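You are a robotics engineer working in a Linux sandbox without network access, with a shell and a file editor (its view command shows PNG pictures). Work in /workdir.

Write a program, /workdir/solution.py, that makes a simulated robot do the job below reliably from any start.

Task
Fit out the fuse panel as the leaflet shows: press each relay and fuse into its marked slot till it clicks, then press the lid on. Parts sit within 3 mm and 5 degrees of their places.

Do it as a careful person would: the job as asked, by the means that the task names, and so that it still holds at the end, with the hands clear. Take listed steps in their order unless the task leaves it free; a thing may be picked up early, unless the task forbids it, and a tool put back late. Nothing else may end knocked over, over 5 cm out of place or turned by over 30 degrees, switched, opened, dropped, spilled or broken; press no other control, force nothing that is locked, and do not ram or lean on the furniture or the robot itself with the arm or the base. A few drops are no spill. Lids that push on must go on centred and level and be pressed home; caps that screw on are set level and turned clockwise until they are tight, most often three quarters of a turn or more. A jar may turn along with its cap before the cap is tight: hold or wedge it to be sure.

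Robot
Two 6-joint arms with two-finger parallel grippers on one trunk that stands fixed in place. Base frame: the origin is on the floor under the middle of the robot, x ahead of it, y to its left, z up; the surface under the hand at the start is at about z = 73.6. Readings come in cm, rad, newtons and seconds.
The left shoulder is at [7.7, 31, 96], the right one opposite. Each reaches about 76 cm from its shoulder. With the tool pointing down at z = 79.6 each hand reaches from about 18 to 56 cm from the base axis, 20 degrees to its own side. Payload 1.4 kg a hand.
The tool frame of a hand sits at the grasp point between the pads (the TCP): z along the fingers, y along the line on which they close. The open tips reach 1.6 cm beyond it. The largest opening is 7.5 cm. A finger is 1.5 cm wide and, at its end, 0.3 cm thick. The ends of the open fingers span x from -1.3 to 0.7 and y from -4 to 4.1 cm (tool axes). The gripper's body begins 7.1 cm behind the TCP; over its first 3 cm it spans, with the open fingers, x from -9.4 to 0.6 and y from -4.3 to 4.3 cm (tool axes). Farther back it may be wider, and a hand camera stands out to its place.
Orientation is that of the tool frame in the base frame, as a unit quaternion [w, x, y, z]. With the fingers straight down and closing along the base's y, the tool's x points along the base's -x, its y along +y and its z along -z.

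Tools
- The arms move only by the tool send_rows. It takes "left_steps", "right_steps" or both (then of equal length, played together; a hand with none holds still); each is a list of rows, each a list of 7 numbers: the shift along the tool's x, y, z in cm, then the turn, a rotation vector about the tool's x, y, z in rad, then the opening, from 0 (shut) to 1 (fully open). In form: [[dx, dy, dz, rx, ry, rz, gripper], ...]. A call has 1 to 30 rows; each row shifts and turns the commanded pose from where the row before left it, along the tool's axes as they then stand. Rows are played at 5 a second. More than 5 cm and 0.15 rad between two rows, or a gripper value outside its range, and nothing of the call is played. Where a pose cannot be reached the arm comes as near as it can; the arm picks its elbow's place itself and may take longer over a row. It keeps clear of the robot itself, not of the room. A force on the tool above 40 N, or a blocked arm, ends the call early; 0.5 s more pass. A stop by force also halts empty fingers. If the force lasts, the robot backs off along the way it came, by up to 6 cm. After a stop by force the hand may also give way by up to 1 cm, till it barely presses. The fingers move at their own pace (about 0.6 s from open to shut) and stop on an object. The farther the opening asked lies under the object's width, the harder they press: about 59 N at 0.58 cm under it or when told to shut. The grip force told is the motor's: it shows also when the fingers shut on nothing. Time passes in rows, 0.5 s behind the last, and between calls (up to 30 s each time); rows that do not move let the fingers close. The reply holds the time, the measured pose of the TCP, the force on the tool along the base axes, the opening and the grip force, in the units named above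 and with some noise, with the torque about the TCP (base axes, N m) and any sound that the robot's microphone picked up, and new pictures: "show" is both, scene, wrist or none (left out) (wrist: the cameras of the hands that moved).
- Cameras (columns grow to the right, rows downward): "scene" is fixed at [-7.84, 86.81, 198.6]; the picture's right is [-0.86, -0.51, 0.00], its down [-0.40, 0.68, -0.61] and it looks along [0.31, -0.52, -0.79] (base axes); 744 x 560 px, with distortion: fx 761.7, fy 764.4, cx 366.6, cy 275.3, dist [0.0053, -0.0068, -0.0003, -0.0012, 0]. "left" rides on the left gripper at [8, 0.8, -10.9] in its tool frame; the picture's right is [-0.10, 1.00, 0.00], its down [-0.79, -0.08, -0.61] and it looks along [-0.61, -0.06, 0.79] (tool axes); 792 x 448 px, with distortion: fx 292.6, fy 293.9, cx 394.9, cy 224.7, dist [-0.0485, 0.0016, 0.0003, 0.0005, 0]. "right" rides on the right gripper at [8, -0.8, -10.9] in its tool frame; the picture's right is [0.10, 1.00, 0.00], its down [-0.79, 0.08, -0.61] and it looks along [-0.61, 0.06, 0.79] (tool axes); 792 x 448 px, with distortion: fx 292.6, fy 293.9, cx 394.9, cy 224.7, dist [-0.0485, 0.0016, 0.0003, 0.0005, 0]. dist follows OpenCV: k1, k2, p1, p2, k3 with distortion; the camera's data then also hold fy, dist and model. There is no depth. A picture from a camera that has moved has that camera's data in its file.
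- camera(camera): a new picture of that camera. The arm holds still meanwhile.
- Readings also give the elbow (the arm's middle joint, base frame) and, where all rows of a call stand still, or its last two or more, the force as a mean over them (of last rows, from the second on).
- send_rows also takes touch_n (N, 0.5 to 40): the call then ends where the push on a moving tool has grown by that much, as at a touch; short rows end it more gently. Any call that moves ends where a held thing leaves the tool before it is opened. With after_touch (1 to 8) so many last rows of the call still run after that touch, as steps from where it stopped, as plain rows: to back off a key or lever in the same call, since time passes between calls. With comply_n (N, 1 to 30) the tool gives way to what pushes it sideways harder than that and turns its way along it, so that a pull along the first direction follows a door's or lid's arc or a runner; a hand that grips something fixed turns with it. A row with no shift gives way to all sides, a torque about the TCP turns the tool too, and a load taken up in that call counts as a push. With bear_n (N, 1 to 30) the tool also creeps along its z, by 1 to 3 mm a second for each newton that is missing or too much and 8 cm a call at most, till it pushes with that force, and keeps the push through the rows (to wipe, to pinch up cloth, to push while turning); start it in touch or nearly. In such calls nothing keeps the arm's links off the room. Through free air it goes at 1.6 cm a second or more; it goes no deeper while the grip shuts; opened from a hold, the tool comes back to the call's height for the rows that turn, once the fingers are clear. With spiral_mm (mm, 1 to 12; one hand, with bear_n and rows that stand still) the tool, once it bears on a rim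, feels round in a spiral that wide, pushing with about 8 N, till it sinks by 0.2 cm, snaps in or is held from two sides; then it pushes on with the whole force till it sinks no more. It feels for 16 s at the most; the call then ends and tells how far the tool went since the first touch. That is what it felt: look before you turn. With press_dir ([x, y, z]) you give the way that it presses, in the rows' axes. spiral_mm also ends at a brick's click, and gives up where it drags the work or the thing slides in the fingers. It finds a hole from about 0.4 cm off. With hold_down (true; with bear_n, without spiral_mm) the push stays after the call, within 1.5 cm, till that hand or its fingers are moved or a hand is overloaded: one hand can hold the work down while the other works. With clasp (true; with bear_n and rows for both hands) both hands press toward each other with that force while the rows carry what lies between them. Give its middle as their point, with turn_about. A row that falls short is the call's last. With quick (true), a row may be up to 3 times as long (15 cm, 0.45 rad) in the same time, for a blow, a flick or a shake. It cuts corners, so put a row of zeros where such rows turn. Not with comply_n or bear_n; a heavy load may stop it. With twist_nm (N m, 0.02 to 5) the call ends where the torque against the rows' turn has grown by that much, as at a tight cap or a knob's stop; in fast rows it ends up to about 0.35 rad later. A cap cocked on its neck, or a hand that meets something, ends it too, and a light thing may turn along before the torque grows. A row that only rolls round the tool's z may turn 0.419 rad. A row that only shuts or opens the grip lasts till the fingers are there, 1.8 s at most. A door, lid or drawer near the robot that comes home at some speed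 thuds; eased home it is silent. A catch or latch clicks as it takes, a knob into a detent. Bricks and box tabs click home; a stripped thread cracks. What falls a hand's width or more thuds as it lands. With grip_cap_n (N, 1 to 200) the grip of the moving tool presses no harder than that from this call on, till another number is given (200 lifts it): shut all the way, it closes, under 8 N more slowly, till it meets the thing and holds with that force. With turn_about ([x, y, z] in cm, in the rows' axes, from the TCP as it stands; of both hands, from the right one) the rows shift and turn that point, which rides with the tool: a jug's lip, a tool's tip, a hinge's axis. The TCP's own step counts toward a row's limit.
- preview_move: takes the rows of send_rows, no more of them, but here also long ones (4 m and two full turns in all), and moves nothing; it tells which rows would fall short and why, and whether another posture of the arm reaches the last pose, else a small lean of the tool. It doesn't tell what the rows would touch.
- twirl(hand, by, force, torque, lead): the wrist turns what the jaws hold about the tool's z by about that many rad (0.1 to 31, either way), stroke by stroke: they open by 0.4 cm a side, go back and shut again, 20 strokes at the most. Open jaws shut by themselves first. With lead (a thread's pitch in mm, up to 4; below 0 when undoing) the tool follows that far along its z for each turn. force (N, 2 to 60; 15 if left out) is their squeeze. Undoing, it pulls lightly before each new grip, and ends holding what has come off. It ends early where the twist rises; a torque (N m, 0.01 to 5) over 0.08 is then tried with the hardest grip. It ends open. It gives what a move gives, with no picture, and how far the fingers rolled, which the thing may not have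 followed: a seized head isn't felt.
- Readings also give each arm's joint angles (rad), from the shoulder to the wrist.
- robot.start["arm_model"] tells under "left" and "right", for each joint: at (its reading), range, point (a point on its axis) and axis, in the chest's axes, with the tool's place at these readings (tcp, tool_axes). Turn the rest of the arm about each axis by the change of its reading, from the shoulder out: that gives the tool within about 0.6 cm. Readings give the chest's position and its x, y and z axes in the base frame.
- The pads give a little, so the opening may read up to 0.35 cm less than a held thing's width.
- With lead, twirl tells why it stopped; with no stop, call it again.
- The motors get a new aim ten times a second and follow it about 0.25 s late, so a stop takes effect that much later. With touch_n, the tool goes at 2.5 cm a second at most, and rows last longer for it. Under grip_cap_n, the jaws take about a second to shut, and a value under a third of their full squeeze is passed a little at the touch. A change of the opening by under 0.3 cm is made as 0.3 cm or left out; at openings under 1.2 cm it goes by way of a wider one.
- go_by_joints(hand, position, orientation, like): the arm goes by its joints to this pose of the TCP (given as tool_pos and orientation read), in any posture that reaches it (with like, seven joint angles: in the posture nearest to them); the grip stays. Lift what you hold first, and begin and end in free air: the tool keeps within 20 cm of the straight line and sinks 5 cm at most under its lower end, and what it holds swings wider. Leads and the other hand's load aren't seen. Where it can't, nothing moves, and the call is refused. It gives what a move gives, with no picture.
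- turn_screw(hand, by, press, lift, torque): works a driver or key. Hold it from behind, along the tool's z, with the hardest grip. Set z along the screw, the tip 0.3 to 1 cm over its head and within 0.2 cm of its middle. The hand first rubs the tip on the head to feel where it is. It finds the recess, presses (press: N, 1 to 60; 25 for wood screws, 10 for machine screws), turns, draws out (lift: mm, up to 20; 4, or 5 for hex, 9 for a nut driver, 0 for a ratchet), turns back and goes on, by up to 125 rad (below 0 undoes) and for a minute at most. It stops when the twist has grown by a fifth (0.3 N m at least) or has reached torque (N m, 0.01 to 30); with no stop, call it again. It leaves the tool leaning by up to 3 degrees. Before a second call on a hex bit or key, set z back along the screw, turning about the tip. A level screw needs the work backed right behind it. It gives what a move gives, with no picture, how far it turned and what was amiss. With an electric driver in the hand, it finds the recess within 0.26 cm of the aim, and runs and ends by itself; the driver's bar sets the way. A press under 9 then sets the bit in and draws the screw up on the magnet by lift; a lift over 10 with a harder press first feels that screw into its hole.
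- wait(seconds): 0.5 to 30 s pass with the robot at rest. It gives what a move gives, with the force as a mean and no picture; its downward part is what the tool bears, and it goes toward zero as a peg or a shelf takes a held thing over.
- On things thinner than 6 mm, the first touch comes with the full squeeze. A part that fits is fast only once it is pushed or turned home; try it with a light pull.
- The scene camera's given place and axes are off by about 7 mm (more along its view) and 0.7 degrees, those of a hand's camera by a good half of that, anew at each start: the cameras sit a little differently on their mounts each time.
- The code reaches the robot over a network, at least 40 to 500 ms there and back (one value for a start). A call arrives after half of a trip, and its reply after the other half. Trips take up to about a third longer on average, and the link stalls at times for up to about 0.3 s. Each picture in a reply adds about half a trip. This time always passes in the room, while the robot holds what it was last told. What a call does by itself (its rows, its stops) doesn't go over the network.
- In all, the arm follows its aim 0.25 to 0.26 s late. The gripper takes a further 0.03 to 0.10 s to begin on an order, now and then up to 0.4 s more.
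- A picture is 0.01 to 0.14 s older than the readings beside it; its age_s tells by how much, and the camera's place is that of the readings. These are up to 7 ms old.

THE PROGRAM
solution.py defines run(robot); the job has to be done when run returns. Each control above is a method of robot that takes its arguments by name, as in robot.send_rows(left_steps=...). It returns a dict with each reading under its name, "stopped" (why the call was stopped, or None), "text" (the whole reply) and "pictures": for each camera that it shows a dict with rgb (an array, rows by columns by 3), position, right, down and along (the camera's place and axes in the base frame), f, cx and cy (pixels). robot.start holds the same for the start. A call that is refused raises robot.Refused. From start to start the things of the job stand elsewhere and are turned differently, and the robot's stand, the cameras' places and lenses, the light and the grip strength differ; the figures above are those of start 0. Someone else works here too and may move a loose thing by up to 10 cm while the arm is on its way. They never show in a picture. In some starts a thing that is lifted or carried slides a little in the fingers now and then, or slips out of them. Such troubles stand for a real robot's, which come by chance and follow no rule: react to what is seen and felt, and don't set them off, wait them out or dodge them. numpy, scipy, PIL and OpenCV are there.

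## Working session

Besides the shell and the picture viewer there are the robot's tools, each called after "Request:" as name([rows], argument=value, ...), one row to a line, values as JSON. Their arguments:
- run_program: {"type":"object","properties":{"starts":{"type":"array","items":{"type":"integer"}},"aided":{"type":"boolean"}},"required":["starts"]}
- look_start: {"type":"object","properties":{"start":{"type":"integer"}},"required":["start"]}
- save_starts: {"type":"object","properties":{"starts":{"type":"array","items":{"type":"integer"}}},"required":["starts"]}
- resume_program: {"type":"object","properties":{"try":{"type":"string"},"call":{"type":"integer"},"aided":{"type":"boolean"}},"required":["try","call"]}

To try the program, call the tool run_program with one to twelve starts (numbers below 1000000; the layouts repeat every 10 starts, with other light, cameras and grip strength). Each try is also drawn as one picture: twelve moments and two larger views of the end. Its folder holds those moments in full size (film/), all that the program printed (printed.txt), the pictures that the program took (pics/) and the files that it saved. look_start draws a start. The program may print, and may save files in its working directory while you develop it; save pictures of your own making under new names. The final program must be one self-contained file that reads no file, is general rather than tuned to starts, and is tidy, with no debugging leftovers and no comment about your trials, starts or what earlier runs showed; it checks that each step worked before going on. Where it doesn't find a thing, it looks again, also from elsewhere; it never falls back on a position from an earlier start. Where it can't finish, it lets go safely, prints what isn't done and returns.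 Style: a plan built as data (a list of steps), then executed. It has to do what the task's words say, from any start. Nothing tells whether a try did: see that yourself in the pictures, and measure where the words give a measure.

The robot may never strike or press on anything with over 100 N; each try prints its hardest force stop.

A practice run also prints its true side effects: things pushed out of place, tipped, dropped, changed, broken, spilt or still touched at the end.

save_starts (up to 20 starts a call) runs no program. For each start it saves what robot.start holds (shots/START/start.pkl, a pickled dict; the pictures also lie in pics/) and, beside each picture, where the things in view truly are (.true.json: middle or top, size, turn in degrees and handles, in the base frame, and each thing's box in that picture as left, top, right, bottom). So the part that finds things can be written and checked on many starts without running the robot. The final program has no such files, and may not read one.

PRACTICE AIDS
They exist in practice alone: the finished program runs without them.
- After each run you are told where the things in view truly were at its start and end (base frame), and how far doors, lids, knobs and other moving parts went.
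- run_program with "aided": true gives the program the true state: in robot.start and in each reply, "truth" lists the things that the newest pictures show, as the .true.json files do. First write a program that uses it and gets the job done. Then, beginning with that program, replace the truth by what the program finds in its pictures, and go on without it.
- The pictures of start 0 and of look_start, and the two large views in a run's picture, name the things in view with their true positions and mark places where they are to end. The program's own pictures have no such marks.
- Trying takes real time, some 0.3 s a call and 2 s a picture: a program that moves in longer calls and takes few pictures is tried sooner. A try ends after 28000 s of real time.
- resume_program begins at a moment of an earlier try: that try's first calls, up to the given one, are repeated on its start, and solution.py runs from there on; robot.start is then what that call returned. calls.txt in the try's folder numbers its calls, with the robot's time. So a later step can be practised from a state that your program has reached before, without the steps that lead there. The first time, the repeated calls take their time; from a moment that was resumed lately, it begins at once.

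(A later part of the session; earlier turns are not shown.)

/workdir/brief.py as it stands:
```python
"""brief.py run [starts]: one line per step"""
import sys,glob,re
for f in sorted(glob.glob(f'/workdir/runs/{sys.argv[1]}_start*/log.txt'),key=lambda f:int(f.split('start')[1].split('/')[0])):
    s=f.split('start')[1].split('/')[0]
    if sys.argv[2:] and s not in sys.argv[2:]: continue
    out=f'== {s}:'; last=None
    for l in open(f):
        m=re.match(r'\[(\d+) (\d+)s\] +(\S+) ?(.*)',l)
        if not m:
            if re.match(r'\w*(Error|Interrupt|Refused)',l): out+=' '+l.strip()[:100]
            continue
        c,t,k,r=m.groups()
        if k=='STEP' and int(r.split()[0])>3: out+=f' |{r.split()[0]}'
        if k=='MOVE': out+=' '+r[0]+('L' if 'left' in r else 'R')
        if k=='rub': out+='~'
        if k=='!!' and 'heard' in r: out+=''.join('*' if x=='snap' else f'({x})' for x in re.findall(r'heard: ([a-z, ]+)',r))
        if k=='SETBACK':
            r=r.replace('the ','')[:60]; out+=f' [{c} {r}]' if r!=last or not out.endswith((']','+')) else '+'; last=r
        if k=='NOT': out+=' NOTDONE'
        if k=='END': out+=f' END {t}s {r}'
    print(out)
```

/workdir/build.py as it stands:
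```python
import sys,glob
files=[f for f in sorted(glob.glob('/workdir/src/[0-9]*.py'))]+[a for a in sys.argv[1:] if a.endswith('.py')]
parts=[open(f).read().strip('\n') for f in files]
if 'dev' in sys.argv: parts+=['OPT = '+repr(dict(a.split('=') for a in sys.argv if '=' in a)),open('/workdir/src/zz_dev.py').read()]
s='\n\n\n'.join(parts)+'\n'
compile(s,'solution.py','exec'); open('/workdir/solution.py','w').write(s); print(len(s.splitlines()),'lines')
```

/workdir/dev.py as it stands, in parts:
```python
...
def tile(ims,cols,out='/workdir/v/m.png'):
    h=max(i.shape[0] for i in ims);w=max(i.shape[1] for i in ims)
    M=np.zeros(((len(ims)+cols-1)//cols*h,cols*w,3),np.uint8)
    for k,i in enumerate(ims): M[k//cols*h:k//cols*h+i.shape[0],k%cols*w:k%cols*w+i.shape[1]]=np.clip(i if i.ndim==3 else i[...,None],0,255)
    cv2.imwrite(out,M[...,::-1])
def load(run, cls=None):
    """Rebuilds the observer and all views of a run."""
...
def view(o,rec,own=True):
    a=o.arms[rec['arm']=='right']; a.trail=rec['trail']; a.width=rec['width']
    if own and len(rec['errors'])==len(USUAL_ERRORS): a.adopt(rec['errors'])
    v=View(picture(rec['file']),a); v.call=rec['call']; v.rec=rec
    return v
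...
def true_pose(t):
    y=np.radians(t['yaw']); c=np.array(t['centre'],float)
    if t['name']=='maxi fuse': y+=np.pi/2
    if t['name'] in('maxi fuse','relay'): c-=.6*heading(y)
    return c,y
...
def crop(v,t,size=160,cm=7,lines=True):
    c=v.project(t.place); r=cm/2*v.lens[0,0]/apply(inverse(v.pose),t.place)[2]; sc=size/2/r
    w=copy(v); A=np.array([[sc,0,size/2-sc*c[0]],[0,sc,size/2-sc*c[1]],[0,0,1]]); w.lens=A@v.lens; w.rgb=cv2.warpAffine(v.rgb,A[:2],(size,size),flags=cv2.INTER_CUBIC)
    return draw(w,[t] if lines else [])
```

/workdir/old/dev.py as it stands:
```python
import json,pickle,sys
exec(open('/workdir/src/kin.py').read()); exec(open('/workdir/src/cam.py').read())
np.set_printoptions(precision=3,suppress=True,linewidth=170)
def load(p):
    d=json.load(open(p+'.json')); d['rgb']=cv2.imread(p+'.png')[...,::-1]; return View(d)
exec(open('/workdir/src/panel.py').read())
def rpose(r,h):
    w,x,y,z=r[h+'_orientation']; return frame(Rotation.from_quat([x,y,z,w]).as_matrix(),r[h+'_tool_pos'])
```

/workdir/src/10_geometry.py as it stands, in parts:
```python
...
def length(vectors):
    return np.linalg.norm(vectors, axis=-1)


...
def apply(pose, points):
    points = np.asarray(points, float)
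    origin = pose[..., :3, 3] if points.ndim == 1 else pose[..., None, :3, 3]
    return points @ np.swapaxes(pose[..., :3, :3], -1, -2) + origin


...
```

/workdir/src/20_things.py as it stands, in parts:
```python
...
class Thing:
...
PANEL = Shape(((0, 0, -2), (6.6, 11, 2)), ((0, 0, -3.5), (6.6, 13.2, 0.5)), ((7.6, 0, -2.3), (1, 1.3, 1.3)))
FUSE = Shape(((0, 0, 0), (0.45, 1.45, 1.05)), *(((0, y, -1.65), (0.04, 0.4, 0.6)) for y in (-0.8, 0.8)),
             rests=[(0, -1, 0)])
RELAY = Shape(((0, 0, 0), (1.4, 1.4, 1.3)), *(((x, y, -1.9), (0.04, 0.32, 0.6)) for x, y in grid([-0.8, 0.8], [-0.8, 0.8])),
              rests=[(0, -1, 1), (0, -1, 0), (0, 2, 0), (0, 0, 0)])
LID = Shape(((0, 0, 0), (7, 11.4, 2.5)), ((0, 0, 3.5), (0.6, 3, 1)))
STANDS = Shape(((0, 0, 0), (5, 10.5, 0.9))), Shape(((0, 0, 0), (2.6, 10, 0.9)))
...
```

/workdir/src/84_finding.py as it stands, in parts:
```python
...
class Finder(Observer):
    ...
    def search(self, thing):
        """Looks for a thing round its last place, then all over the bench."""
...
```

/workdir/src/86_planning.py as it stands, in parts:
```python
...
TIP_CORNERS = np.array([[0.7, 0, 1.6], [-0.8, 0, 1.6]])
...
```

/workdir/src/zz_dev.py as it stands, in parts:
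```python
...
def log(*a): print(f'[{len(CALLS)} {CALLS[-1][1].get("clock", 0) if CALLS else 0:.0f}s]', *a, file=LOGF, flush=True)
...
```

Request:
run_program(starts=[0,2,3,5,7,9], aided=true)

```text
start 0: the program ran to its end; ended at 1132 s after 473 calls; force stops 0; side effects: none; picture: runs/016_start0/film.png
truly, at the start (base frame, cm): relay middle [37.2, -12.6, 75.0], turned 27.0 degrees; relay middle [54.8, -14.0, 75.0], turned 147.0 degrees; relay middle [32.6, 5.9, 75.0], turned 5.0 degrees; relay middle [34.0, -34.1, 75.0], turned 79.0 degrees; relay middle [25.9, -12.4, 75.0], turned 34.0 degrees; maxi fuse middle [33.1, 38.6, 74.0], turned -39.0 degrees; maxi fuse middle [62.8, 4.3, 74.0], turned 76.0 degrees; maxi fuse middle [35.8, 46.2, 74.0], turned 20.0 degrees; maxi fuse middle [55.1, 33.9, 74.0], turned 12.0 degrees; maxi fuse middle [30.8, 32.9, 74.0], turned 89.0 degrees; maxi fuse middle [62.3, 28.4, 74.0], turned 125.0 degrees; maxi fuse middle [64.8, 20.3, 74.0], turned -127.0 degrees; maxi fuse middle [33.1, 16.4, 74.0], turned 99.0 degrees; maxi fuse middle [56.4, 48.1, 74.0], turned 10.0 degrees; maxi fuse middle [37.9, 53.0, 74.0], turned 59.0 degrees; fuse panel lid middle [71.6, -31.2, 77.1], turned 52.0 degrees
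truly, at the end (base frame, cm): maxi fuse middle [47.2, -1.5, 78.1], turned 96.0 degrees; fuse panel lid middle [50.7, 7.8, 79.9], turned 96.0 degrees; fuse stand middle [46.2, 37.5, 74.5], turned -84.0 degrees; relay stand middle [46.3, -22.8, 74.5], turned -84.0 degrees

start 2: the program ran to its end; ended at 990 s after 362 calls; force stops 0; side effects: panel relay is still touched; picture: runs/016_start2/film.png
truly, at the start (base frame, cm): relay middle [30.0, -20.1, 75.7], turned -12.0 degrees; relay middle [48.4, -12.9, 76.0], turned -88.0 degrees; relay middle [31.3, -29.7, 75.7], turned -85.0 degrees; relay middle [35.6, 3.1, 75.7], turned 49.0 degrees; relay middle [32.3, -3.8, 75.7], turned -63.0 degrees; maxi fuse middle [67.2, -4.5, 74.7], turned -4.0 degrees; maxi fuse middle [54.7, 19.0, 74.7], turned 167.0 degrees; maxi fuse middle [70.7, 31.8, 74.7], turned -97.0 degrees; maxi fuse middle [61.1, 27.0, 74.7], turned 154.0 degrees; maxi fuse middle [37.7, 11.1, 74.7], turned 102.0 degrees; maxi fuse middle [26.7, 9.8, 74.7], turned 3.0 degrees; maxi fuse middle [63.4, 13.6, 74.7], turned -16.0 degrees; maxi fuse middle [41.0, 19.0, 74.7], turned 96.0 degrees; maxi fuse middle [61.0, 21.6, 74.7], turned 175.0 degrees; maxi fuse middle [26.9, 43.6, 74.7], turned -27.0 degrees; fuse panel lid middle [64.0, -30.3, 77.8], turned 96.0 degrees
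truly, at the end (base frame, cm): relay middle [55.4, 10.9, 79.1], turned 92.0 degrees; relay middle [58.9, 10.3, 84.5], turned 91.0 degrees; relay middle [31.3, -29.7, 75.7], turned -85.0 degrees; relay middle [35.6, 3.1, 75.7], turned 49.0 degrees; relay middle [32.3, -3.8, 75.7], turned -63.0 degrees; maxi fuse middle [54.7, 19.0, 74.7], turned 167.0 degrees; maxi fuse middle [60.9, 41.1, 74.7], turned -96.0 degrees; maxi fuse middle [58.5, 35.7, 74.7], turned 155.0 degrees; maxi fuse middle [37.7, 11.1, 74.7], turned 102.0 degrees; maxi fuse middle [59.2, 26.5, 74.7], turned -40.0 degrees; maxi fuse middle [41.0, 19.0, 74.7], turned 96.0 degrees; maxi fuse middle [58.1, 30.5, 74.7], turned 150.0 degrees; fuse panel lid middle [74.0, -30.8, 77.8], turned 96.0 degrees; fuse panel leaflet middle [83.6, 7.0, 87.6], turned -82.0 degrees; fuse stand middle [48.8, 31.9, 75.2], turned -88.0 degrees; relay stand middle [44.7, -28.2, 75.2], turned -88.0 degrees
NOT DONE fit FAN into slot 1 of row 1 the FAN does not click home
olution.py", line 1772, in note
    if os.path.exists('/workdir/STOP') or r['clock'] > s.start['clock'] + float(OPT.get('cap', 2400)) or len(SETBACKS) > int(OPT.get('setbacks', 20)): raise KeyboardInterrupt
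                                                                                                                                                       ^^^^^^^^^^^^^^^^^^^^^^^
KeyboardInterrupt

start 3: the program ran to its end; ended at 1434 s after 570 calls; force stops 0; side effects: none; picture: runs/016_start3/film.png
truly, at the start (base frame, cm): relay middle [60.9, -24.9, 75.0], turned -143.0 degrees; relay middle [21.8, -31.7, 75.0], turned -157.0 degrees; relay middle [20.8, -39.2, 75.0], turned -144.0 degrees; relay middle [28.1, -10.7, 75.0], turned -27.0 degrees; relay middle [50.3, -27.6, 75.1], turned -131.0 degrees; maxi fuse middle [36.5, 6.0, 74.0], turned 100.0 degrees; maxi fuse middle [61.0, 38.2, 74.0], turned 94.0 degrees; maxi fuse middle [36.6, 37.7, 74.0], turned -22.0 degrees; maxi fuse middle [69.6, 15.6, 74.0], turned -88.0 degrees; maxi fuse middle [57.4, 29.9, 74.0], turned 82.0 degrees; maxi fuse middle [27.2, 15.3, 74.0], turned -12.0 degrees; maxi fuse middle [62.5, 12.3, 74.0], turned -10.0 degrees; maxi fuse middle [43.2, 8.2, 74.0], turned -142.0 degrees; maxi fuse middle [64.9, -12.7, 74.0], turned 99.0 degrees; maxi fuse middle [65.3, 2.6, 74.0], turned -64.0 degrees; fuse panel lid middle [54.8, -43.8, 77.1], turned -96.0 degrees
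truly, at the end (base frame, cm): relay middle [54.6, -3.1, 78.4], turned -100.0 degrees; relay middle [52.3, -16.1, 78.4], turned -100.0 degrees; relay middle [51.6, -20.4, 78.4], turned -100.0 degrees; maxi fuse middle [50.3, -2.3, 78.1], turned 80.0 degrees; maxi fuse middle [48.0, -15.3, 78.1], turned 80.0 degrees; maxi fuse middle [49.5, -6.7, 78.1], turned 80.0 degrees; maxi fuse middle [47.2, -19.6, 78.1], turned 80.0 degrees; maxi fuse middle [45.9, -1.5, 78.1], turned 80.0 degrees; maxi fuse middle [56.0, 5.2, 74.0], turned 15.0 degrees; maxi fuse middle [45.2, -5.9, 78.1], turned 80.0 degrees; maxi fuse middle [65.5, -24.1, 74.0], turned 95.0 degrees; maxi fuse middle [61.8, 14.8, 74.0], turned -63.0 degrees; fuse panel lid middle [54.8, -43.8, 77.1], turned -96.0 degrees; fuse stand middle [51.1, 18.9, 74.5], turned -103.0 degrees; relay stand middle [36.2, -39.2, 74.5], turned -100.0 degrees; fuse panel leaflet middle [81.9, -17.1, 86.9], turned -101.0 degrees
olution.py", line 1772, in note
    if os.path.exists('/workdir/STOP') or r['clock'] > s.start['clock'] + float(OPT.get('cap', 2400)) or len(SETBACKS) > int(OPT.get('setbacks', 20)): raise KeyboardInterrupt
                                                                                                                                                       ^^^^^^^^^^^^^^^^^^^^^^^
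KeyboardInterrupt

start 5: the program ran to its end; ended at 1229 s after 509 calls; force stops 0; side effects: panel relay is still touched; picture: runs/016_start5/film.png
truly, at the start (base frame, cm): relay middle [48.6, -55.3, 74.7], turned -41.0 degrees; relay middle [35.5, -5.1, 74.7], turned 137.0 degrees; relay middle [26.5, -17.8, 74.7], turned -51.0 degrees; relay middle [62.3, -16.7, 74.7], turned 171.0 degrees; relay middle [42.5, -18.6, 74.9], turned -91.0 degrees; maxi fuse middle [37.9, 1.1, 73.7], turned -68.0 degrees; maxi fuse middle [34.9, -16.3, 73.7], turned 126.0 degrees; maxi fuse middle [36.9, 9.2, 73.7], turned -174.0 degrees; maxi fuse middle [61.6, 12.7, 73.7], turned 17.0 degrees; maxi fuse middle [57.0, 18.6, 73.7], turned 71.0 degrees; maxi fuse middle [31.6, 21.7, 73.7], turned 51.0 degrees; maxi fuse middle [50.7, 12.1, 73.7], turned 61.0 degrees; maxi fuse middle [61.1, 4.8, 73.7], turned -5.0 degrees; maxi fuse middle [68.4, 27.7, 73.7], turned -104.0 degrees; maxi fuse middle [58.3, 28.0, 73.7], turned -44.0 degrees; fuse panel lid middle [53.8, -32.8, 76.8], turned -89.0 degrees
truly, at the end (base frame, cm): relay middle [54.6, 0.4, 78.0], turned 89.0 degrees; relay middle [54.7, 4.9, 78.0], turned 89.0 degrees; relay middle [54.5, -3.8, 78.1], turned 89.0 degrees; relay middle [54.1, -12.7, 83.5], turned 179.0 degrees; relay middle [42.5, -18.6, 74.9], turned -91.0 degrees; maxi fuse middle [37.9, 1.1, 73.7], turned -68.0 degrees; maxi fuse middle [34.9, -16.3, 73.7], turned 126.0 degrees; maxi fuse middle [36.9, 9.2, 73.7], turned -174.0 degrees; maxi fuse middle [57.0, 18.6, 73.7], turned 71.0 degrees; maxi fuse middle [31.6, 21.7, 73.7], turned 51.0 degrees; maxi fuse middle [50.7, 12.1, 73.7], turned 61.0 degrees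; maxi fuse middle [62.7, 8.1, 73.7], turned 22.0 degrees; maxi fuse middle [68.4, 27.7, 73.7], turned -104.0 degrees; maxi fuse middle [58.3, 28.0, 73.7], turned -44.0 degrees; fuse panel lid middle [53.8, -32.8, 76.8], turned -89.0 degrees; relay stand middle [42.0, -33.7, 74.2], turned -91.0 degrees
NOT DONE fit PUMP into slot 4 of row 1 the PUMP does not click home
olution.py", line 1772, in note
    if os.path.exists('/workdir/STOP') or r['clock'] > s.start['clock'] + float(OPT.get('cap', 2400)) or len(SETBACKS) > int(OPT.get('setbacks', 20)): raise KeyboardInterrupt
                                                                                                                                                       ^^^^^^^^^^^^^^^^^^^^^^^
KeyboardInterrupt

start 7: the program ran to its end; ended at 1125 s after 482 calls; force stops 0; side effects: none; picture: runs/016_start7/film.png
truly, at the start (base frame, cm): relay middle [38.4, -7.6, 75.1], turned 97.0 degrees; relay middle [33.5, -30.3, 75.1], turned 173.0 degrees; relay middle [31.8, -21.8, 75.1], turned 0.0 degrees; relay middle [47.0, -42.8, 75.1], turned -142.0 degrees; relay middle [38.3, 6.6, 75.1], turned -126.0 degrees; maxi fuse middle [37.8, 19.4, 74.1], turned 148.0 degrees; maxi fuse middle [37.7, 48.9, 74.1], turned -29.0 degrees; maxi fuse middle [58.9, 43.9, 74.1], turned 107.0 degrees; maxi fuse middle [25.5, 20.9, 74.1], turned 20.0 degrees; maxi fuse middle [39.0, 0.5, 74.1], turned 26.0 degrees; maxi fuse middle [54.3, 24.0, 74.1], turned 74.0 degrees; maxi fuse middle [35.4, 29.8, 74.1], turned 117.0 degrees; maxi fuse middle [54.0, 50.0, 74.1], turned 157.0 degrees; maxi fuse middle [62.7, 14.4, 74.1], turned 62.0 degrees; maxi fuse middle [26.8, 15.3, 74.1], turned 58.0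 degrees; fuse panel lid middle [63.6, -29.2, 77.2], turned -67.0 degrees
truly, at the end (base frame, cm): maxi fuse middle [52.7, -4.6, 78.2], turned 99.0 degrees; maxi fuse middle [48.4, -5.2, 78.2], turned 99.0 degrees; fuse panel lid middle [51.4, 4.2, 80.0], turned -81.0 degrees; fuse stand middle [45.2, 33.6, 74.6], turned -81.0 degrees

start 9: the program ran to its end; ended at 392 s after 117 calls; force stops 0; side effects: none; picture: runs/016_start9/film.png
truly, at the start (base frame, cm): relay middle [31.6, -24.8, 75.3], turned 26.0 degrees; relay middle [64.6, 3.5, 75.3], turned 136.0 degrees; relay middle [56.8, -25.8, 75.3], turned 13.0 degrees; relay middle [63.5, 12.2, 75.3], turned -8.0 degrees; relay middle [37.0, -5.9, 75.3], turned 15.0 degrees; maxi fuse middle [28.5, 11.9, 74.3], turned 128.0 degrees; maxi fuse middle [59.7, 19.2, 74.3], turned -169.0 degrees; maxi fuse middle [56.9, 37.5, 74.3], turned -80.0 degrees; maxi fuse middle [30.7, 18.5, 74.3], turned 99.0 degrees; maxi fuse middle [33.8, 4.4, 74.3], turned -55.0 degrees; maxi fuse middle [30.9, 26.2, 74.3], turned 153.0 degrees; maxi fuse middle [29.8, 40.0, 74.3], turned 160.0 degrees; maxi fuse middle [49.7, 46.9, 74.3], turned 19.0 degrees; maxi fuse middle [60.8, 26.7, 74.3], turned 68.0 degrees; maxi fuse middle [35.8, 13.4, 74.3], turned 39.0 degrees; fuse panel lid middle [74.8, -26.0, 77.4], turned -142.0 degrees
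truly, at the end (base frame, cm): relay middle [51.9, 17.6, 78.7], turned 101.0 degrees; relay middle [64.2, 5.1, 75.3], turned 145.0 degrees; relay middle [56.8, -25.8, 75.3], turned 13.0 degrees; relay middle [32.6, 33.9, 75.3], turned 77.0 degrees; relay middle [37.0, -5.9, 75.3], turned 15.0 degrees; maxi fuse middle [28.5, 11.9, 74.3], turned 128.0 degrees; maxi fuse middle [59.7, 19.2, 74.3], turned -169.0 degrees; maxi fuse middle [56.9, 37.5, 74.3], turned -80.0 degrees; maxi fuse middle [30.7, 18.5, 74.3], turned 99.0 degrees; maxi fuse middle [33.8, 4.4, 74.3], turned -55.0 degrees; maxi fuse middle [30.9, 26.2, 74.3], turned 153.0 degrees; maxi fuse middle [29.8, 40.0, 74.3], turned 160.0 degrees; maxi fuse middle [49.7, 46.9, 74.3], turned 19.0 degrees; maxi fuse middle [60.8, 26.7, 74.3], turned 68.0 degrees; maxi fuse middle [35.8, 13.4, 74.3], turned 39.0 degrees; fuse panel lid middle [74.8, -26.0, 77.4], turned -142.0 degrees
NOT DONE fit FAN into slot 2 of row 1 it cannot be reached
olution.py", line 1772, in note
    if os.path.exists('/workdir/STOP') or r['clock'] > s.start['clock'] + float(OPT.get('cap', 2400)) or len(SETBACKS) > int(OPT.get('setbacks', 20)): raise KeyboardInterrupt
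                                                                                                                                                       ^^^^^^^^^^^^^^^^^^^^^^^
KeyboardInterrupt
```

```bash
cd /workdir && python3 brief.py 016
```

```text
== 0: |4 dL dR |5 fL~* |6 cR fL~* |7 cL fL~* |8 fR~* |9 cL fR~* |10 cL fL~* |11 cL fL~* |12 fL~* |13 cR fR~* |14 fL~~* |15 cL fL~* |16 cL fL~* |17 cL fR~* |18 cL fL~* |19 cL fR~* |20 fR [401 lid is not where it was] fR~~~ [425 lid does not click home] fR [432 lid is not where it was] fR [436 lid is not where it was] fR [441 lid is not where it was] fR [448 lid is not where it was] fR~* |21 END 1132s real 1177 cpu 29 MB 238
== 2: |4 dL dL dL dR [33 60 A is not where it was] dR dL [54 50 A is not where it was] dL [66 50 A is not where it was] dL [79 50 A is not where it was] dL |5 cR fL~*~~ [136 FAN does not click home] [139 left arm stopped: stopped in row 14 (left hand): held thing ] cR [157 FAN is not where it was] cR [163 FAN is not where it was] cR [169 FAN is not where it was] cR fL~~~ [209 FAN does not click home] cL fL~~~ [248 FAN does not click home] fL~~~ [275 FAN does not click home] fL~~~ [303 FAN does not click home] fL~~~ [331 FAN does not click home] fR~~~ [361 FAN does not click home]+ NOTDONE |6 KeyboardInterrupt END 990s real 1082 cpu 34 MB 206
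== 3: |4 dR [11 MAIN is not where it was] dL dL dL dR dR dL [60 40 A is not where it was] dL [72 40 A is not where it was] dL dL |5 cR fL~~~ [126 FAN does not click home] fR~* |6 cR [153 FAN is not where it was] cR [160 FAN is not where it was] cR cR fR~~~* |7 cR fR~* |8 cR fR~~* |9 cR [278 PUMP is not where it was] cR cR fR~* |10 cL fR~* |11 cL fR~* |12 fL~* |13 cL fR~* |14 cL fR~* |15 fL~* |16 cL fL~* |17 cL [507 30 A is not where it was] cL [516 30 A is not where it was] cL [525 30 A is not where it was] cL [534 30 A is not where it was] cL [544 30 A is not where it was] cL [553 30 A is not where it was] cL [560 30 A is not where it was] cL [569 30 A is not where it was] KeyboardInterrupt END 1434s real 1453 cpu 57 MB 205
== 5: |4 cR dL |5 cL fL~* |6 cR fR~* |7 cR fL~~* |8 cL fR [128 PUMP is not where it was] fL~~~ [157 PUMP does not click home] cL fR~~~ [195 PUMP does not click home] fR~~~ [221 PUMP does not click home] cR fR~~~ [259 PUMP does not click home] fR~~~ [287 PUMP does not click home] fR~~~ [313 PUMP does not click home] fL~~~ [341 PUMP does not click home] fR~~~ [370 PUMP does not click home] fL~~~ [398 PUMP does not click home] fR~~~ [426 PUMP does not click home]+ NOTDONE |9 fR~~~ [453 PUMP does not click home] fR~~~ [479 PUMP does not click home] fR~~~ [508 PUMP does not click home] KeyboardInterrupt END 1229s real 1431 cpu 43 MB 205
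== 7: |4 |5 cR fL~* |6 cR fL~* |7 cR fL~* |8 cL fL~* |9 cR cR fR~* |10 cR fL~* |11 fL~* |12 cL fR~* |13 cL fR~* |14 cL fR~* |15 fL~* |16 cL fL~* |17 cL [332 30 A is not where it was] cL [339 30 A is not where it was] cL fL~* |18 cL fR~* |19 cL fR~* |20 fR [431 lid is not where it was] fR [439 lid is not where it was] fR [446 lid is not where it was] fR [453 lid is not where it was] fR [460 lid is not where it was] fR~* |21 END 1125s real 1147 cpu 33 MB 238
== 9: |4 cL dL [62 FAN is not where it was] dL [75 FAN is not where it was] |5 cR [82 FAN is not where it was] cR fL~* |6 [116 it cannot be reached]++++++++++++++ NOTDONE |7 cR KeyboardInterrupt END 392s real 350 cpu 49 MB 282
```

```bash
cd /workdir
cat > lg.sh <<'E'
#!/bin/bash
# lg.sh run_start from to
awk -v a=$2 -v b=$3 '{c=substr($1,2)+0} c>=a && c<=b' /workdir/runs/$1/log.txt | sed 's/  */ /g; s/ [0-9]*s\]/]/' | cut -c1-${4:-150}
E
chmod +x lg.sh; ./lg.sh 016_start2 118 131; echo; ./lg.sh 016_start5 141 157; ./lg.sh 016_start5 180 187; python3 -c "
import cv2; i=cv2.imread('runs/016_start0/film.png'); print(i.shape); h=i.shape[0]; cv2.imwrite('v/m.png',i[h//2:])"
```

```text
[118] !! None ['heard: snap']
[118] bear 4 0.07 [ 0.19 0.21 -0.12 0.73 -0.06 -0.17] [6.9, 1.2, 3.2] ([55.4, 10.9, 79.1], 92.0, 3)
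[120] settled [-1.05 -0.08 1.12 0.29 -0.43 0.08]
[121] rub [-0.25 0.01] ([55.4, 10.8, 79.2], 92.0, 4)
[122] bear 8 0.13 [ 0.13 -0.01 -0.17 -1.41 -0.15 0.07] [4.6, 1.5, 6.1] ([55.4, 10.8, 79.2], 92.0, 4)
[123] bear 13 0.11 [ 0.29 -0.07 -0.34 -1.66 -0.68 0.08] [-5.8, -1.0, 13.7] ([55.4, 10.8, 79.2], 92.0, 4)
[124] bear 18 0.25 [ 0.35 -0.09 -0.44 -1.75 -0.74 0.09] [2.1, -0.2, 17.6] ([55.4, 10.8, 79.2], 92.0, 4)
[125] bear 23 0.15 [ 0.54 -0.1 -0.7 -1.76 -1.15 -0.22] [0.0, -0.3, 22.8] ([55.4, 10.8, 79.2], 92.0, 4)
[126] bear 27 -0.09 [ 0.77 -0.14 -1.27 -1.89 -1.79 -0.15] [-1.3, -1.3, 26.7] ([55.4, 10.8, 79.2], 92.0, 4)
[127] bear 4 0.08 [ 0.21 0.17 -0.11 0.18 -0.09 -0.28] [8.0, 0.1, 2.5] ([55.4, 10.9, 79.1], 92.0, 3)
[129] settled [-1.11 -0.1 1.14 0.35 -0.25 -0.12]
[130] rub [-0.18 -0.17] ([55.3, 10.8, 79.2], 92.0, 4)
[131] bear 8 0.13 [ 0.03 -0.11 -0.18 -1.8 -0.12 0.25] [-5.3, -1.9, 7.5] ([55.4, 10.8, 79.2], 92.0, 4)

[141] picked 2.72 [ 0.12 0.08 -0.08 0.09 0.16 0.01]
[142] snap 142 held [ 0.1 -0.01 -0. -0.05 0.88 -0.03] 0.58
[142] seat 0.59658396 [-0.02 0.07 -0.04 0. 0.15 -0.03] [-0.02 0.07 -0.04 0. 0.16 -0.03]
[144] settled [ 0.11 0.06 0.04 -0.3 0.51 0.52]
[145] rub [-0.15 0.04] ([54.4, -8.4, 79.2], 179.0, 0)
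[146] bear 8 1.36 [ 0.16 0.02 0.9 -0.36 -0.32 -0.4 ] [1.4, -3.6, 9.8] ([54.4, -8.4, 79.2], 179.0, 0)
[147] bear 4 1.12 [ 0.09 0.04 0.91 -0.5 -0.1 0. ] [-12.1, 10.2, 9.8] ([54.4, -8.4, 79.2], 179.0, 0)
[149] settled [ 0.27 0.15 0.05 -0.15 0.48 0.43]
[150] rub [-0.08 -0.16] ([54.4, -8.2, 79.2], 179.0, 0)
[151] bear 8 1.30 [ 0.18 -0.01 0.83 -0.36 -0.31 -0.31] [-6.5, 6.1, 11.3] ([54.4, -8.2, 79.2], 179.0, 0)
[152] bear 4 1.16 [-0.02 -0.08 0.96 -0.27 0.47 0.17] [-4.4, 2.3, 7.1] ([54.4, -8.2, 79.2], 179.0, 0)
[154] settled [ 0.34 -0.07 -0.01 0.21 0.4 0.52]
[155] rub [ 0.12 -0.12] ([54.2, -8.2, 79.2], 179.0, 1)
[156] bear 8 1.31 [ 0.1 -0.02 0.84 -0.2 0.15 -0.27] [-3.0, 3.9, 10.3] ([54.2, -8.2, 79.2], 179.0, 0)
[157] bear 4 1.16 [ 0.1 0.2 0.95 0.08 0.79 -0.08] [0.3, -1.7, 7.2] ([54.3, -8.3, 79.2], 179.0, 1)
[157] SETBACK the PUMP does not click home
[180] snap 180 held [ 0.1 -0.03 -0.12 0. 1.3 -0.1 ] 0.64
[180] seat 0.8509209 [-0.03 -0. 0.1 -0. 0.19 -0.11] [-0.03 -0. 0.1 -0. 0.19 -0.11]
[182] settled [ 0.3 -0.03 -0.08 0.01 0.45 -0.36]
[183] rub [ 0.13 -0.07] ([54.4, -8.2, 79.2], 179.0, 0)
[184] bear 8 1.29 [ 0.21 -0.09 0.88 -0.15 -0.67 0.37] [-1.8, -1.4, 10.5] ([54.4, -8.2, 79.2], 179.0, 0)
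[185] bear 4 1.22 [ 0.12 -0.06 1.05 -0.2 0.41 -0.36] [-2.3, -1.1, 7.4] ([54.4, -8.2, 79.2], 178.0, 1)
[187] settled [ 0.22 0.03 -0.12 -0.12 0.19 -0.1 ]
(1000, 1280, 3)
```

View /workdir/v/m.png

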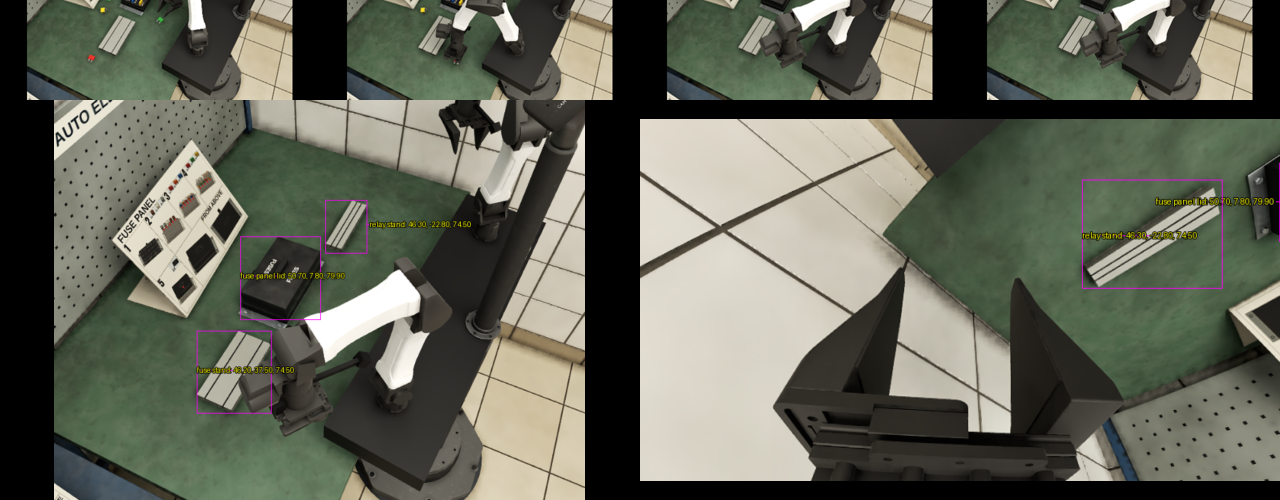

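```bash
cd /workdir && ./lg.sh 016_start2 110 117; cat > miss.py <<'E'
"""miss.py run pattern [max per start] [starts]: crops of the views at setbacks"""
from dev import *
import re
S=[PANEL,FUSE,RELAY,LID,*STANDS]; ims=[]
for f in sorted(glob.glob(f'/workdir/runs/{sys.argv[1]}_start*/log.txt')):
    run=f.split('/')[-2]
    if sys.argv[4:] and run.split('start')[1] not in sys.argv[4:]: continue
    C=[]; last=None
    for l in open(f):
        if 'STEP' in l: last=None
        if 'SETBACK' in l and re.search(sys.argv[2],l):
            if l.split(']')[1]!=last or 'lid' in l: C.append(int(l[1:].split()[0]))
            last=l.split(']')[1]
    if not C: continue
    o=load(run)
    for c in C[:int(sys.argv[3])]:
        rec=[r for r in o.d['views'] if r['call']<=c and r['snaps']][-1]; v=view(o,rec); v.rgb=(255*(v.rgb/255)**.75).astype(np.uint8)
        s=rec['snaps'][-1]; im=crop(v,Thing('',S[s[0]],s[5]),220,34 if s[0]==3 else 11)
        cv2.putText(im,f"{run.split('start')[1]}:{rec['call']} {s[6]:.2f}",(3,12),0,.45,(255,255,0)); ims.append(im)
tile(ims,6)
E
python3 miss.py 016 "not where" 4
```

```text
[111] settled [ 0. -0.06 -0.02 0.02 -0.01 0.24]
[112] rub [-0.22 -0.02] ([55.4, 10.8, 79.9], 92.0, 4)
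[113] bear 8 0.60 [ 0.09 -0.09 0.29 -0.98 -0.08 0.26] [-0.3, 0.2, 7.8] ([55.4, 10.8, 79.7], 92.0, 4)
[114] bear 13 0.43 [ 0.18 -0.14 -0.03 -1.28 -0.6 0.15] [-6.7, -1.3, 14.8] ([55.4, 10.8, 79.5], 92.0, 4)
[115] bear 18 0.33 [ 0.22 -0.18 -0.36 -1.5 -1.1 0.23] [-0.8, -1.0, 17.4] ([55.4, 10.8, 79.2], 92.0, 5)
[116] bear 23 0.17 [ 0.43 -0.22 -0.67 -1.68 -1.51 0.18] [-0.4, 0.3, 22.6] ([55.4, 10.8, 79.2], 92.0, 4)
[117] bear 27 0.31 [ 0.58 -0.22 -0.87 -1.85 -1.69 0.08] [4.1, 0.4, 26.7] ([55.4, 10.8, 79.2], 92.0, 4)
```

View /workdir/v/m.png

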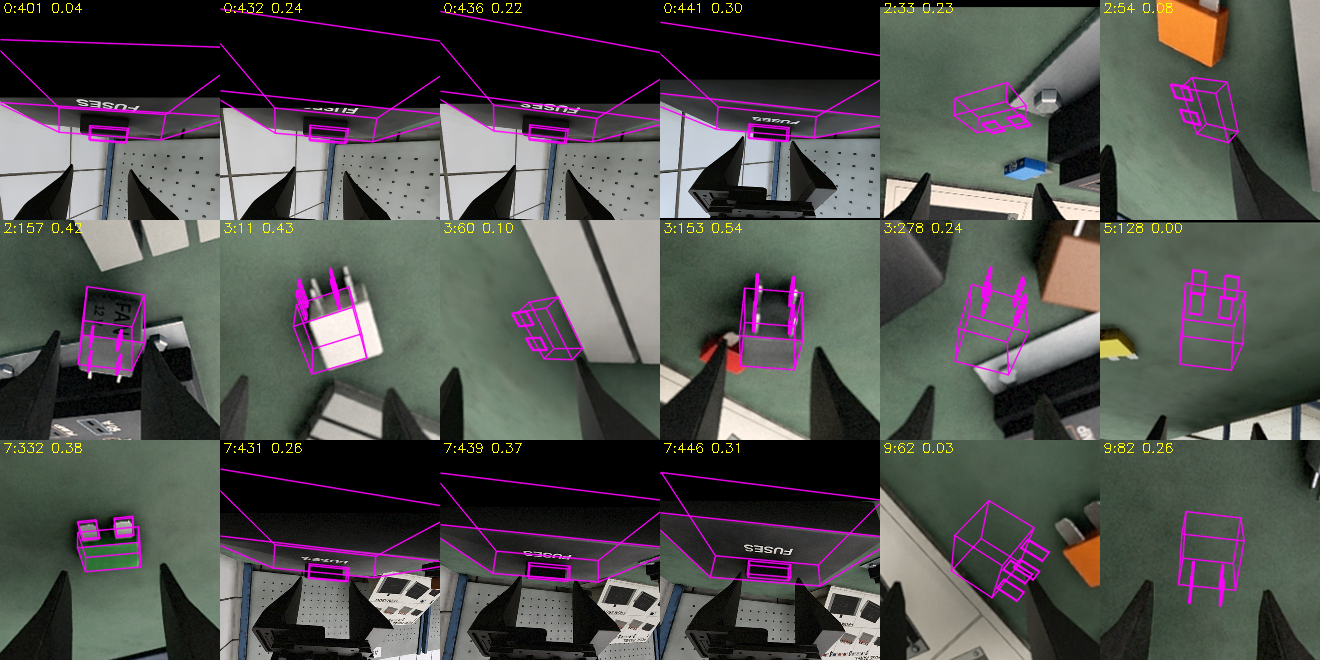

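```bash
cd /workdir && cat > drags.py <<'E'
from dev import *
import re
for f in sorted(glob.glob(f'runs/{sys.argv[1]}_start*/log.txt')):
  run=f.split('/')[1]; o=load(run); L=open(f).read().split('\n')
  def near(c,p):
    T=[t for t in o.d['calls'][c-1][1].get('truth',[]) if t['name'] in('relay','maxi fuse')]
    return min(T,key=lambda t:length(true_pose(t)[0]-p))
  for i,l in enumerate(L):
    if 'MOVE drag' in l:
        c0=int(l[1:].split()[0]); a,b=[np.array(x.split(),float) for x in re.findall(r'\[([-\d. ]+)\]',l)[-2:]]
        ms=[m for m in o.d['moves'] if m[0]>c0]; rec=[r for r in o.d['views'] if r['call']>c0]
        ms=[m for m in ms if rec[0]['call']<m[0]<=rec[1]['call']]
        if len(ms)<4: continue
        arm=view(o,rec[0]).arm; P=[]
        for m in ms[-4:-2]:
            arm.joints=m[3]; T=arm.pose; tips=apply(T,TIP_CORNERS); P.append(tips[tips[:,2].argmin()])
        t0=near(ms[-4][0],a); old=[t['centre'] for t in o.d['calls'][ms[-4][0]-1][1]['truth'] if t is not t0]
        t1=[t for t in o.d['calls'][ms[-3][0]-1][1]['truth'] if t['centre'] not in old]
        print(run[9:],c0,l.split('drag')[1][:12],T[2,:3],'plan',(b-a)[:2],'tip',P[1]-P[0],'moved',[(true_pose(t)[0]-true_pose(t0)[0]).round(1).tolist() for t in t1],'rel',round((np.degrees(true_pose(t0)[1]-np.arctan2(*(b-a)[1::-1]))+180)%360-180))
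  T={}
  for kw,r in o.d['calls']:
    for t in r.get('truth',[]):
        if t['name'] in('relay','maxi fuse') and t['centre'][2]>77.5 and min(r['left_grip_force'],0)+max(r['left_grip_force'],r['right_grip_force'])<5: T[tuple(np.round(np.array(t['centre'][:2])/2))]=t['tilt']
  print(run,'tilts',list(T.values()))
E
python3 drags.py 016
```

```text
0 0  50 A left 5 [-0.56 -0.   -0.83] plan [-7.07  7.08] tip [-7.22  7.19 -0.03] moved [[-6.5, 6.7, 0.0]] rel -35
0 7  40 A right  [ 0.18  0.53 -0.83] plan [  0. -14.] tip [ -0.39 -14.12  -0.46] moved [[0.0, -13.2, 0.0], [-17.1, -27.0, 0.5]] rel -104
016_start0 tilts [1, 1, 0, 1, 0, 0, 0, 0, 1, 0, 0, 0, 1, 0, 1]
2 5  40 A left 5 [-0.56 -0.   -0.83] plan [-2.59  9.65] tip [-2.68  9.55 -0.37] moved [[-2.6, 8.7, 0.0]] rel 139
2 11  50 A left 6 [-0.64  0.   -0.77] plan [-2.59  9.65] tip [-2.62  9.74 -0.14] moved [[-2.6, 8.8, 0.0]] rel 160
2 18  30 A left 7 [-0.64  0.   -0.77] plan [-3.62 13.52] tip [-3.88 13.83 -0.39] moved [[-4.4, 13.0, 0.0]] rel -31
2 25  60 A right  [-0.7   0.01 -0.71] plan [-7.07 -7.07] tip [-8.   -7.3  -1.16] moved [[-0.9, -0.5, 0.0], [-22.6, -23.1, 0.5]] rel -139
2 38  60 A right  [-0.65  0.   -0.76] plan [-7.08 -7.07] tip [-7.42 -7.18 -0.22] moved [[-6.7, -7.1, 0.0], [-21.9, -22.7, 0.5]] rel -138
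2 46  50 A left 5 [-0.24 -0.66 -0.72] plan [-9.9  9.9] tip [-10.33   9.26  -1.14] moved [[0.0, 0.0, 0.0]] rel -142
2 59  50 A left 5 [-0.65  0.41 -0.63] plan [-9.9  9.9] tip [-10.43   9.4   -1.17] moved [[-0.1, 0.1, 0.0]] rel -142
2 72  50 A left 5 [-0.24 -0.65 -0.72] plan [-9.89  9.9 ] tip [-10.29   8.98  -1.11] moved [[0.0, 0.0, 0.0]] rel -142
2 84  50 A left 5 [-0.28  0.73 -0.62] plan [-9.9  9.9] tip [-9.89  9.95 -0.36] moved [[-9.6, 9.2, 0.0]] rel -142
016_start2 tilts [0]
3 4  MAIN right  [-0.01 -0.01 -1.  ] plan [  7.   -12.13] tip [  6.13 -12.7   -0.02] moved [[7.7, -11.2, 0.0]] rel -12
3 16  30 A left 5 [-0.2  -0.01 -0.98] plan [-7.07  7.07] tip [-7.19  6.84 -0.03] moved [[-7.0, 6.3, 0.0]] rel 173
3 23  60 A left 5 [-0.56 -0.   -0.83] plan [-3.5   6.06] tip [-3.48  5.78 -0.12] moved [[-3.3, 5.2, 0.0]] rel 52
3 29  30 A left 6 [-0.64 -0.   -0.77] plan [-7.07 -7.07] tip [-6.85 -7.24  0.05] moved [[-6.2, -7.1, 0.0]] rel -145
3 37  50 A right  [-0.2  -0.52 -0.83] plan [  0. -10.] tip [-0.02 -9.97 -0.07] moved [[0.6, -9.5, 0.0]] rel -81
3 44  50 A right  [-0.56  0.   -0.83] plan [ 0.  -2.5] tip [-0.28 -2.3  -0.38] moved [[0.0, -2.0, 0.0]] rel -77
3 50  40 A left 5 [-0.24 -0.66 -0.71] plan [-7.   12.13] tip [-7.51 11.36 -1.12] moved [[0.0, 0.0, 0.0]] rel -118
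3 65  40 A left 5 [-0.66  0.42 -0.63] plan [-7.   12.12] tip [-7.54 11.36 -0.9 ] moved [[0.0, -0.0, 0.0]] rel -118
3 77  40 A left 5 [-0.3  -0.78 -0.54] plan [-7.   12.12] tip [-6.81 11.97  0.  ] moved [[-6.7, 10.7, 0.0]] rel -116
3 84  20 A left 5 [-0.23 -0.6  -0.76] plan [-3.62 13.52] tip [-3.7  12.96  0.04] moved [[-3.5, 12.2, 0.0]] rel -79
016_start3 tilts [1, 0, 1, 1, 1, 0, 1, 0, 1, 0, 0, 1]
5 15  30 A left 7 [-0.64 -0.   -0.77] plan [2.25 3.9 ] tip [ 2.15  3.91 -0.14] moved [[1.9, 3.3, 0.0]] rel 25
016_start5 tilts [0, 0, 4]
016_start7 tilts [0, 1, 1, 0, 0, 1, 0, 0, 1, 1, 1, 1, 1, 0, 1]
9 55  FAN left 5. [-0.25 -0.61 -0.75] plan [ 0. 14.] tip [-1.41 14.42 -2.42] moved [[0.2, 2.2, 0.0]] rel 46
9 67  FAN left 5. [-0.64  0.38 -0.67] plan [ 0. 14.] tip [-1.29 14.5  -2.27] moved [[-0.1, -1.5, 0.0]] rel 177
016_start9 tilts [0]
```

```bash
cd /workdir && ./lg.sh 016_start2 102 110; echo; grep -n "STEP [78]" runs/016_start5/log.txt; awk '/STEP 7/,/STEP 8/' runs/016_start5/log.txt | tail -22 | sed 's/  */ /g' | cut -c1-130; echo; for s in 0 3 7; do grep "rub" runs/016_start$s/log.txt | awk '{printf "%s ", $NF}' | tr -d ')'; echo; done;  awk '/STEP 20/,/STEP 21/' runs/016_start0/log.txt | grep -E "MOVE|pick|rub|bear" | sed 's/  */ /g' | cut -c1-130 | sed -n '2,6p;16,30p'; for s in 0 3 7; do grep -A1 "heard: snap" runs/016_start$s/log.txt | grep -E "bear|rub" | awk '{printf "%s ", $4}'; echo; done
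```

```text
[102] MOVE fit FAN left 1.8 lean 47 -43 X [ 31.83 -16.04 75.76] [56.4 8.49 79.66] rest 0
[104] snap 104 [-0.02 0.03 0.19 -0.06 0.26 -0.02] 0.65
[105] snap 105 [-0.04 0.06 -0.28 0.01 0.35 -0.05] 0.82
[106] settled [ 0.04 -0.11 0.19 0.03 -0.15 0.08]
[107] snap 107 held [-0.03 0.03 -0.08 -0.05 -0.01 0.01] 0.69
[108] picked 2.69 [-0.03 -0.13 0.03 0.1 -0.01 0.01]
[109] snap 109 held [ 0.03 0.08 -0.24 -4.61 0.07 0.02] 0.78
[109] seat 0.8740046 [-0.54 -0.04 0.26 -0.15 -0.2 -0.13] [-0.54 -0.04 0.26 -0.15 -0.2 -0.13]

66:[82 189s] STEP 7 fit MAIN into slot 3 of row 1
94:[116 265s] STEP 8 fit PUMP into slot 4 of row 1
[89 206s] snap 89 held [-0.04 0.21 0.36 3.15 -0.05 -0.14] 0.54
[93 212s] MOVE fit MAIN left 2.2 lean -25 65 X [29.53 11.62 74.73] [55.18 -4.74 78.63] rest 0
[95 221s] snap 95 [ 0.06 -0. 0.15 0.01 -0.47 0. ] 1.00
[96 223s] snap 96 [ 0.01 0. 0.03 0.01 -0.81 0.01] 0.86
[98 226s] settled [-0.01 -0.02 0.01 0.04 0.03 -0.07]
[99 227s] snap 99 held [ 0.01 -0. -0.03 0.01 0.1 0. ] 0.69
[100 228s] picked 2.72 [ 0.01 -0.01 -0.03 0.04 0.1 0. ]
[101 234s] snap 101 held [ 0.03 -0.09 -0.11 1. -0.06 0.08] 0.56
[101 234s] seat 0.8586207 [ 0.01 0.03 -0.05 0.13 -0.01 -0.1 ] [ 0.01 0.03 -0.05 0.14 -0. -0.11]
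[103 238s] settled [ 0.26 -0.05 0.12 -0. 0.32 -0.03]
[104 244s] rub [-0.07 0.09] ([54.6, -4.4, 79.3], 89.0, 5)
[105 245s] bear 8 1.26 [ 0.1 -0.12 0.88 -0.4 -0.16 0.27] [3.7, -0.3, 10.6] ([54.6, -4.3, 79.3], 89.0, 5)
[106 246s] bear 4 1.20 [0.12 0.04 1.01 0.37 0.08 0.03] [4.8, -0.3, 4.2] ([54.6, -4.3, 79.3], 89.0, 5)
[108 250s] settled [ 0.31 -0.1 0.02 0.19 0.44 -0.66]
[109 256s] rub [ 0.17 -0.28] ([54.5, -3.8, 78.8], 89.0, 4)
[110 258s] bear 8 0.60 [-0.05 -0.23 0.22 -0.88 -0.25 0.59] [5.0, -1.9, 7.1] ([54.5, -3.8, 78.6], 89.0, 4)
[111 259s] bear 13 0.55 [ 0.04 -0.31 -0.01 -1.22 -0.79 0.6 ] [2.7, 0.0, 13.8] ([54.5, -3.8, 78.5], 89.0, 4)
[112 260s] !! None ['heard: snap']
[112 260s] bear 18 0.38 [ 0.19 -0.4 -0.49 -1.56 -1. 0.59] [0.0, 0.6, 17.0] ([54.5, -3.9, 78.1], 89.0, 4)
[113 261s] bear 4 0.10 [ 0.02 -0.1 -0.09 -0.36 -0.28 0.18] [-5.3, 1.3, 6.2] ([54.5, -3.8, 78.1], 89.0, 4)
[114 262s] bear 0.5 0.08 [-0.03 -0.02 0.06 0.03 0.01 0.07] [5.7, -0.6, 1.7] ([54.5, -3.8, 78.1], 89.0, 4)
[116 265s] STEP 8 fit PUMP into slot 4 of row 1

1 1 0 1 1 1 1 1 1 1 0 1 1 1 1 0 0 0 0 1 
0 0 1 2 1 0 1 1 1 1 1 1 1 1 1 1 1 1 
0 0 0 1 1 1 1 0 0 1 1 1 1 2 2 0 
[404 942s] MOVE fit lid right 1.3 lean 53 53 [ 71.25 -31.09 76.42] [50.55 8.04 79.22] rest 0
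[409 954s] picked 5.92 [ 0.24 0. -0.12 0.05 -0.07 0.09]
[413 970s] rub [0.77 0.31] ([50.8, 7.8, 80.0], 96.0, 0)
[414 971s] bear 8 0.98 [ 0.28 -0.12 0.59 -0.02 -0.37 0.63] [4.1, 6.8, 8.7] ([50.7, 7.8, 80.0], 96.0, 0)
[415 972s] bear 4 0.93 [ 0.03 -0.03 0.75 0.01 0.55 0.4 ] [4.4, 5.5, 6.1] ([50.7, 7.7, 80.0], 96.0, 0)
[446 1062s] MOVE fit lid right 6.6 lean 65 65 [ 71.08 -31.87 76.42] [50.55 8.04 79.22] rest 0
[453 1084s] MOVE fit lid right 7.1 lean 53 53 [ 71.11 -31.78 76.42] [50.55 8.04 79.22] rest 0
[460 1100s] picked 5.95 [ 0.28 -0.07 -0.05 -0.07 0.08 0.13]
[464 1115s] rub [0.53 0.21] ([50.8, 7.7, 80.2], 96.0, 1)
[465 1116s] bear 8 0.13 [ 0.25 -0.08 -0.27 0.24 -0.66 0.14] [2.6, 4.2, 7.4] ([50.7, 7.8, 80.0], 96.0, 0)
[466 1118s] bear 13 0.07 [ 0.52 0.03 -0.51 0.16 -0.93 0.43] [4.1, 6.8, 11.7] ([50.7, 7.7, 80.0], 96.0, 0)
[467 1119s] bear 18 0.02 [ 0.76 0.2 -0.9 0.55 -1.52 0.51] [3.2, 4.4, 16.0] ([50.7, 7.7, 80.0], 96.0, 0)
[468 1120s] bear 23 0.21 [ 0.83 0.19 -1.15 0.84 -1.92 0.66] [3.6, 5.6, 21.6] ([50.7, 7.8, 79.9], 96.0, 0)
[469 1122s] bear 4 -0.08 [ 0.14 -0.14 -0.25 -0.03 -0.34 0.15] [-3.5, -3.1, 2.9] ([50.7, 7.8, 79.9], 96.0, 0)
[470 1123s] bear 0.5 -0.00 [ 0.01 -0.08 -0.02 -0.15 0.3 -0.05] [7.8, 9.8, -1.0] ([50.7, 7.8, 79.9], 96.0, 0)
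23 23 23 18 18 18 23 23 18 18 23 23 18 23 18 23 
23 23 23 23 23 23 18 18 18 18 18 18 
18 23 18 23 23 18 18 18 18 18 23 23 23 23 18 18 
```

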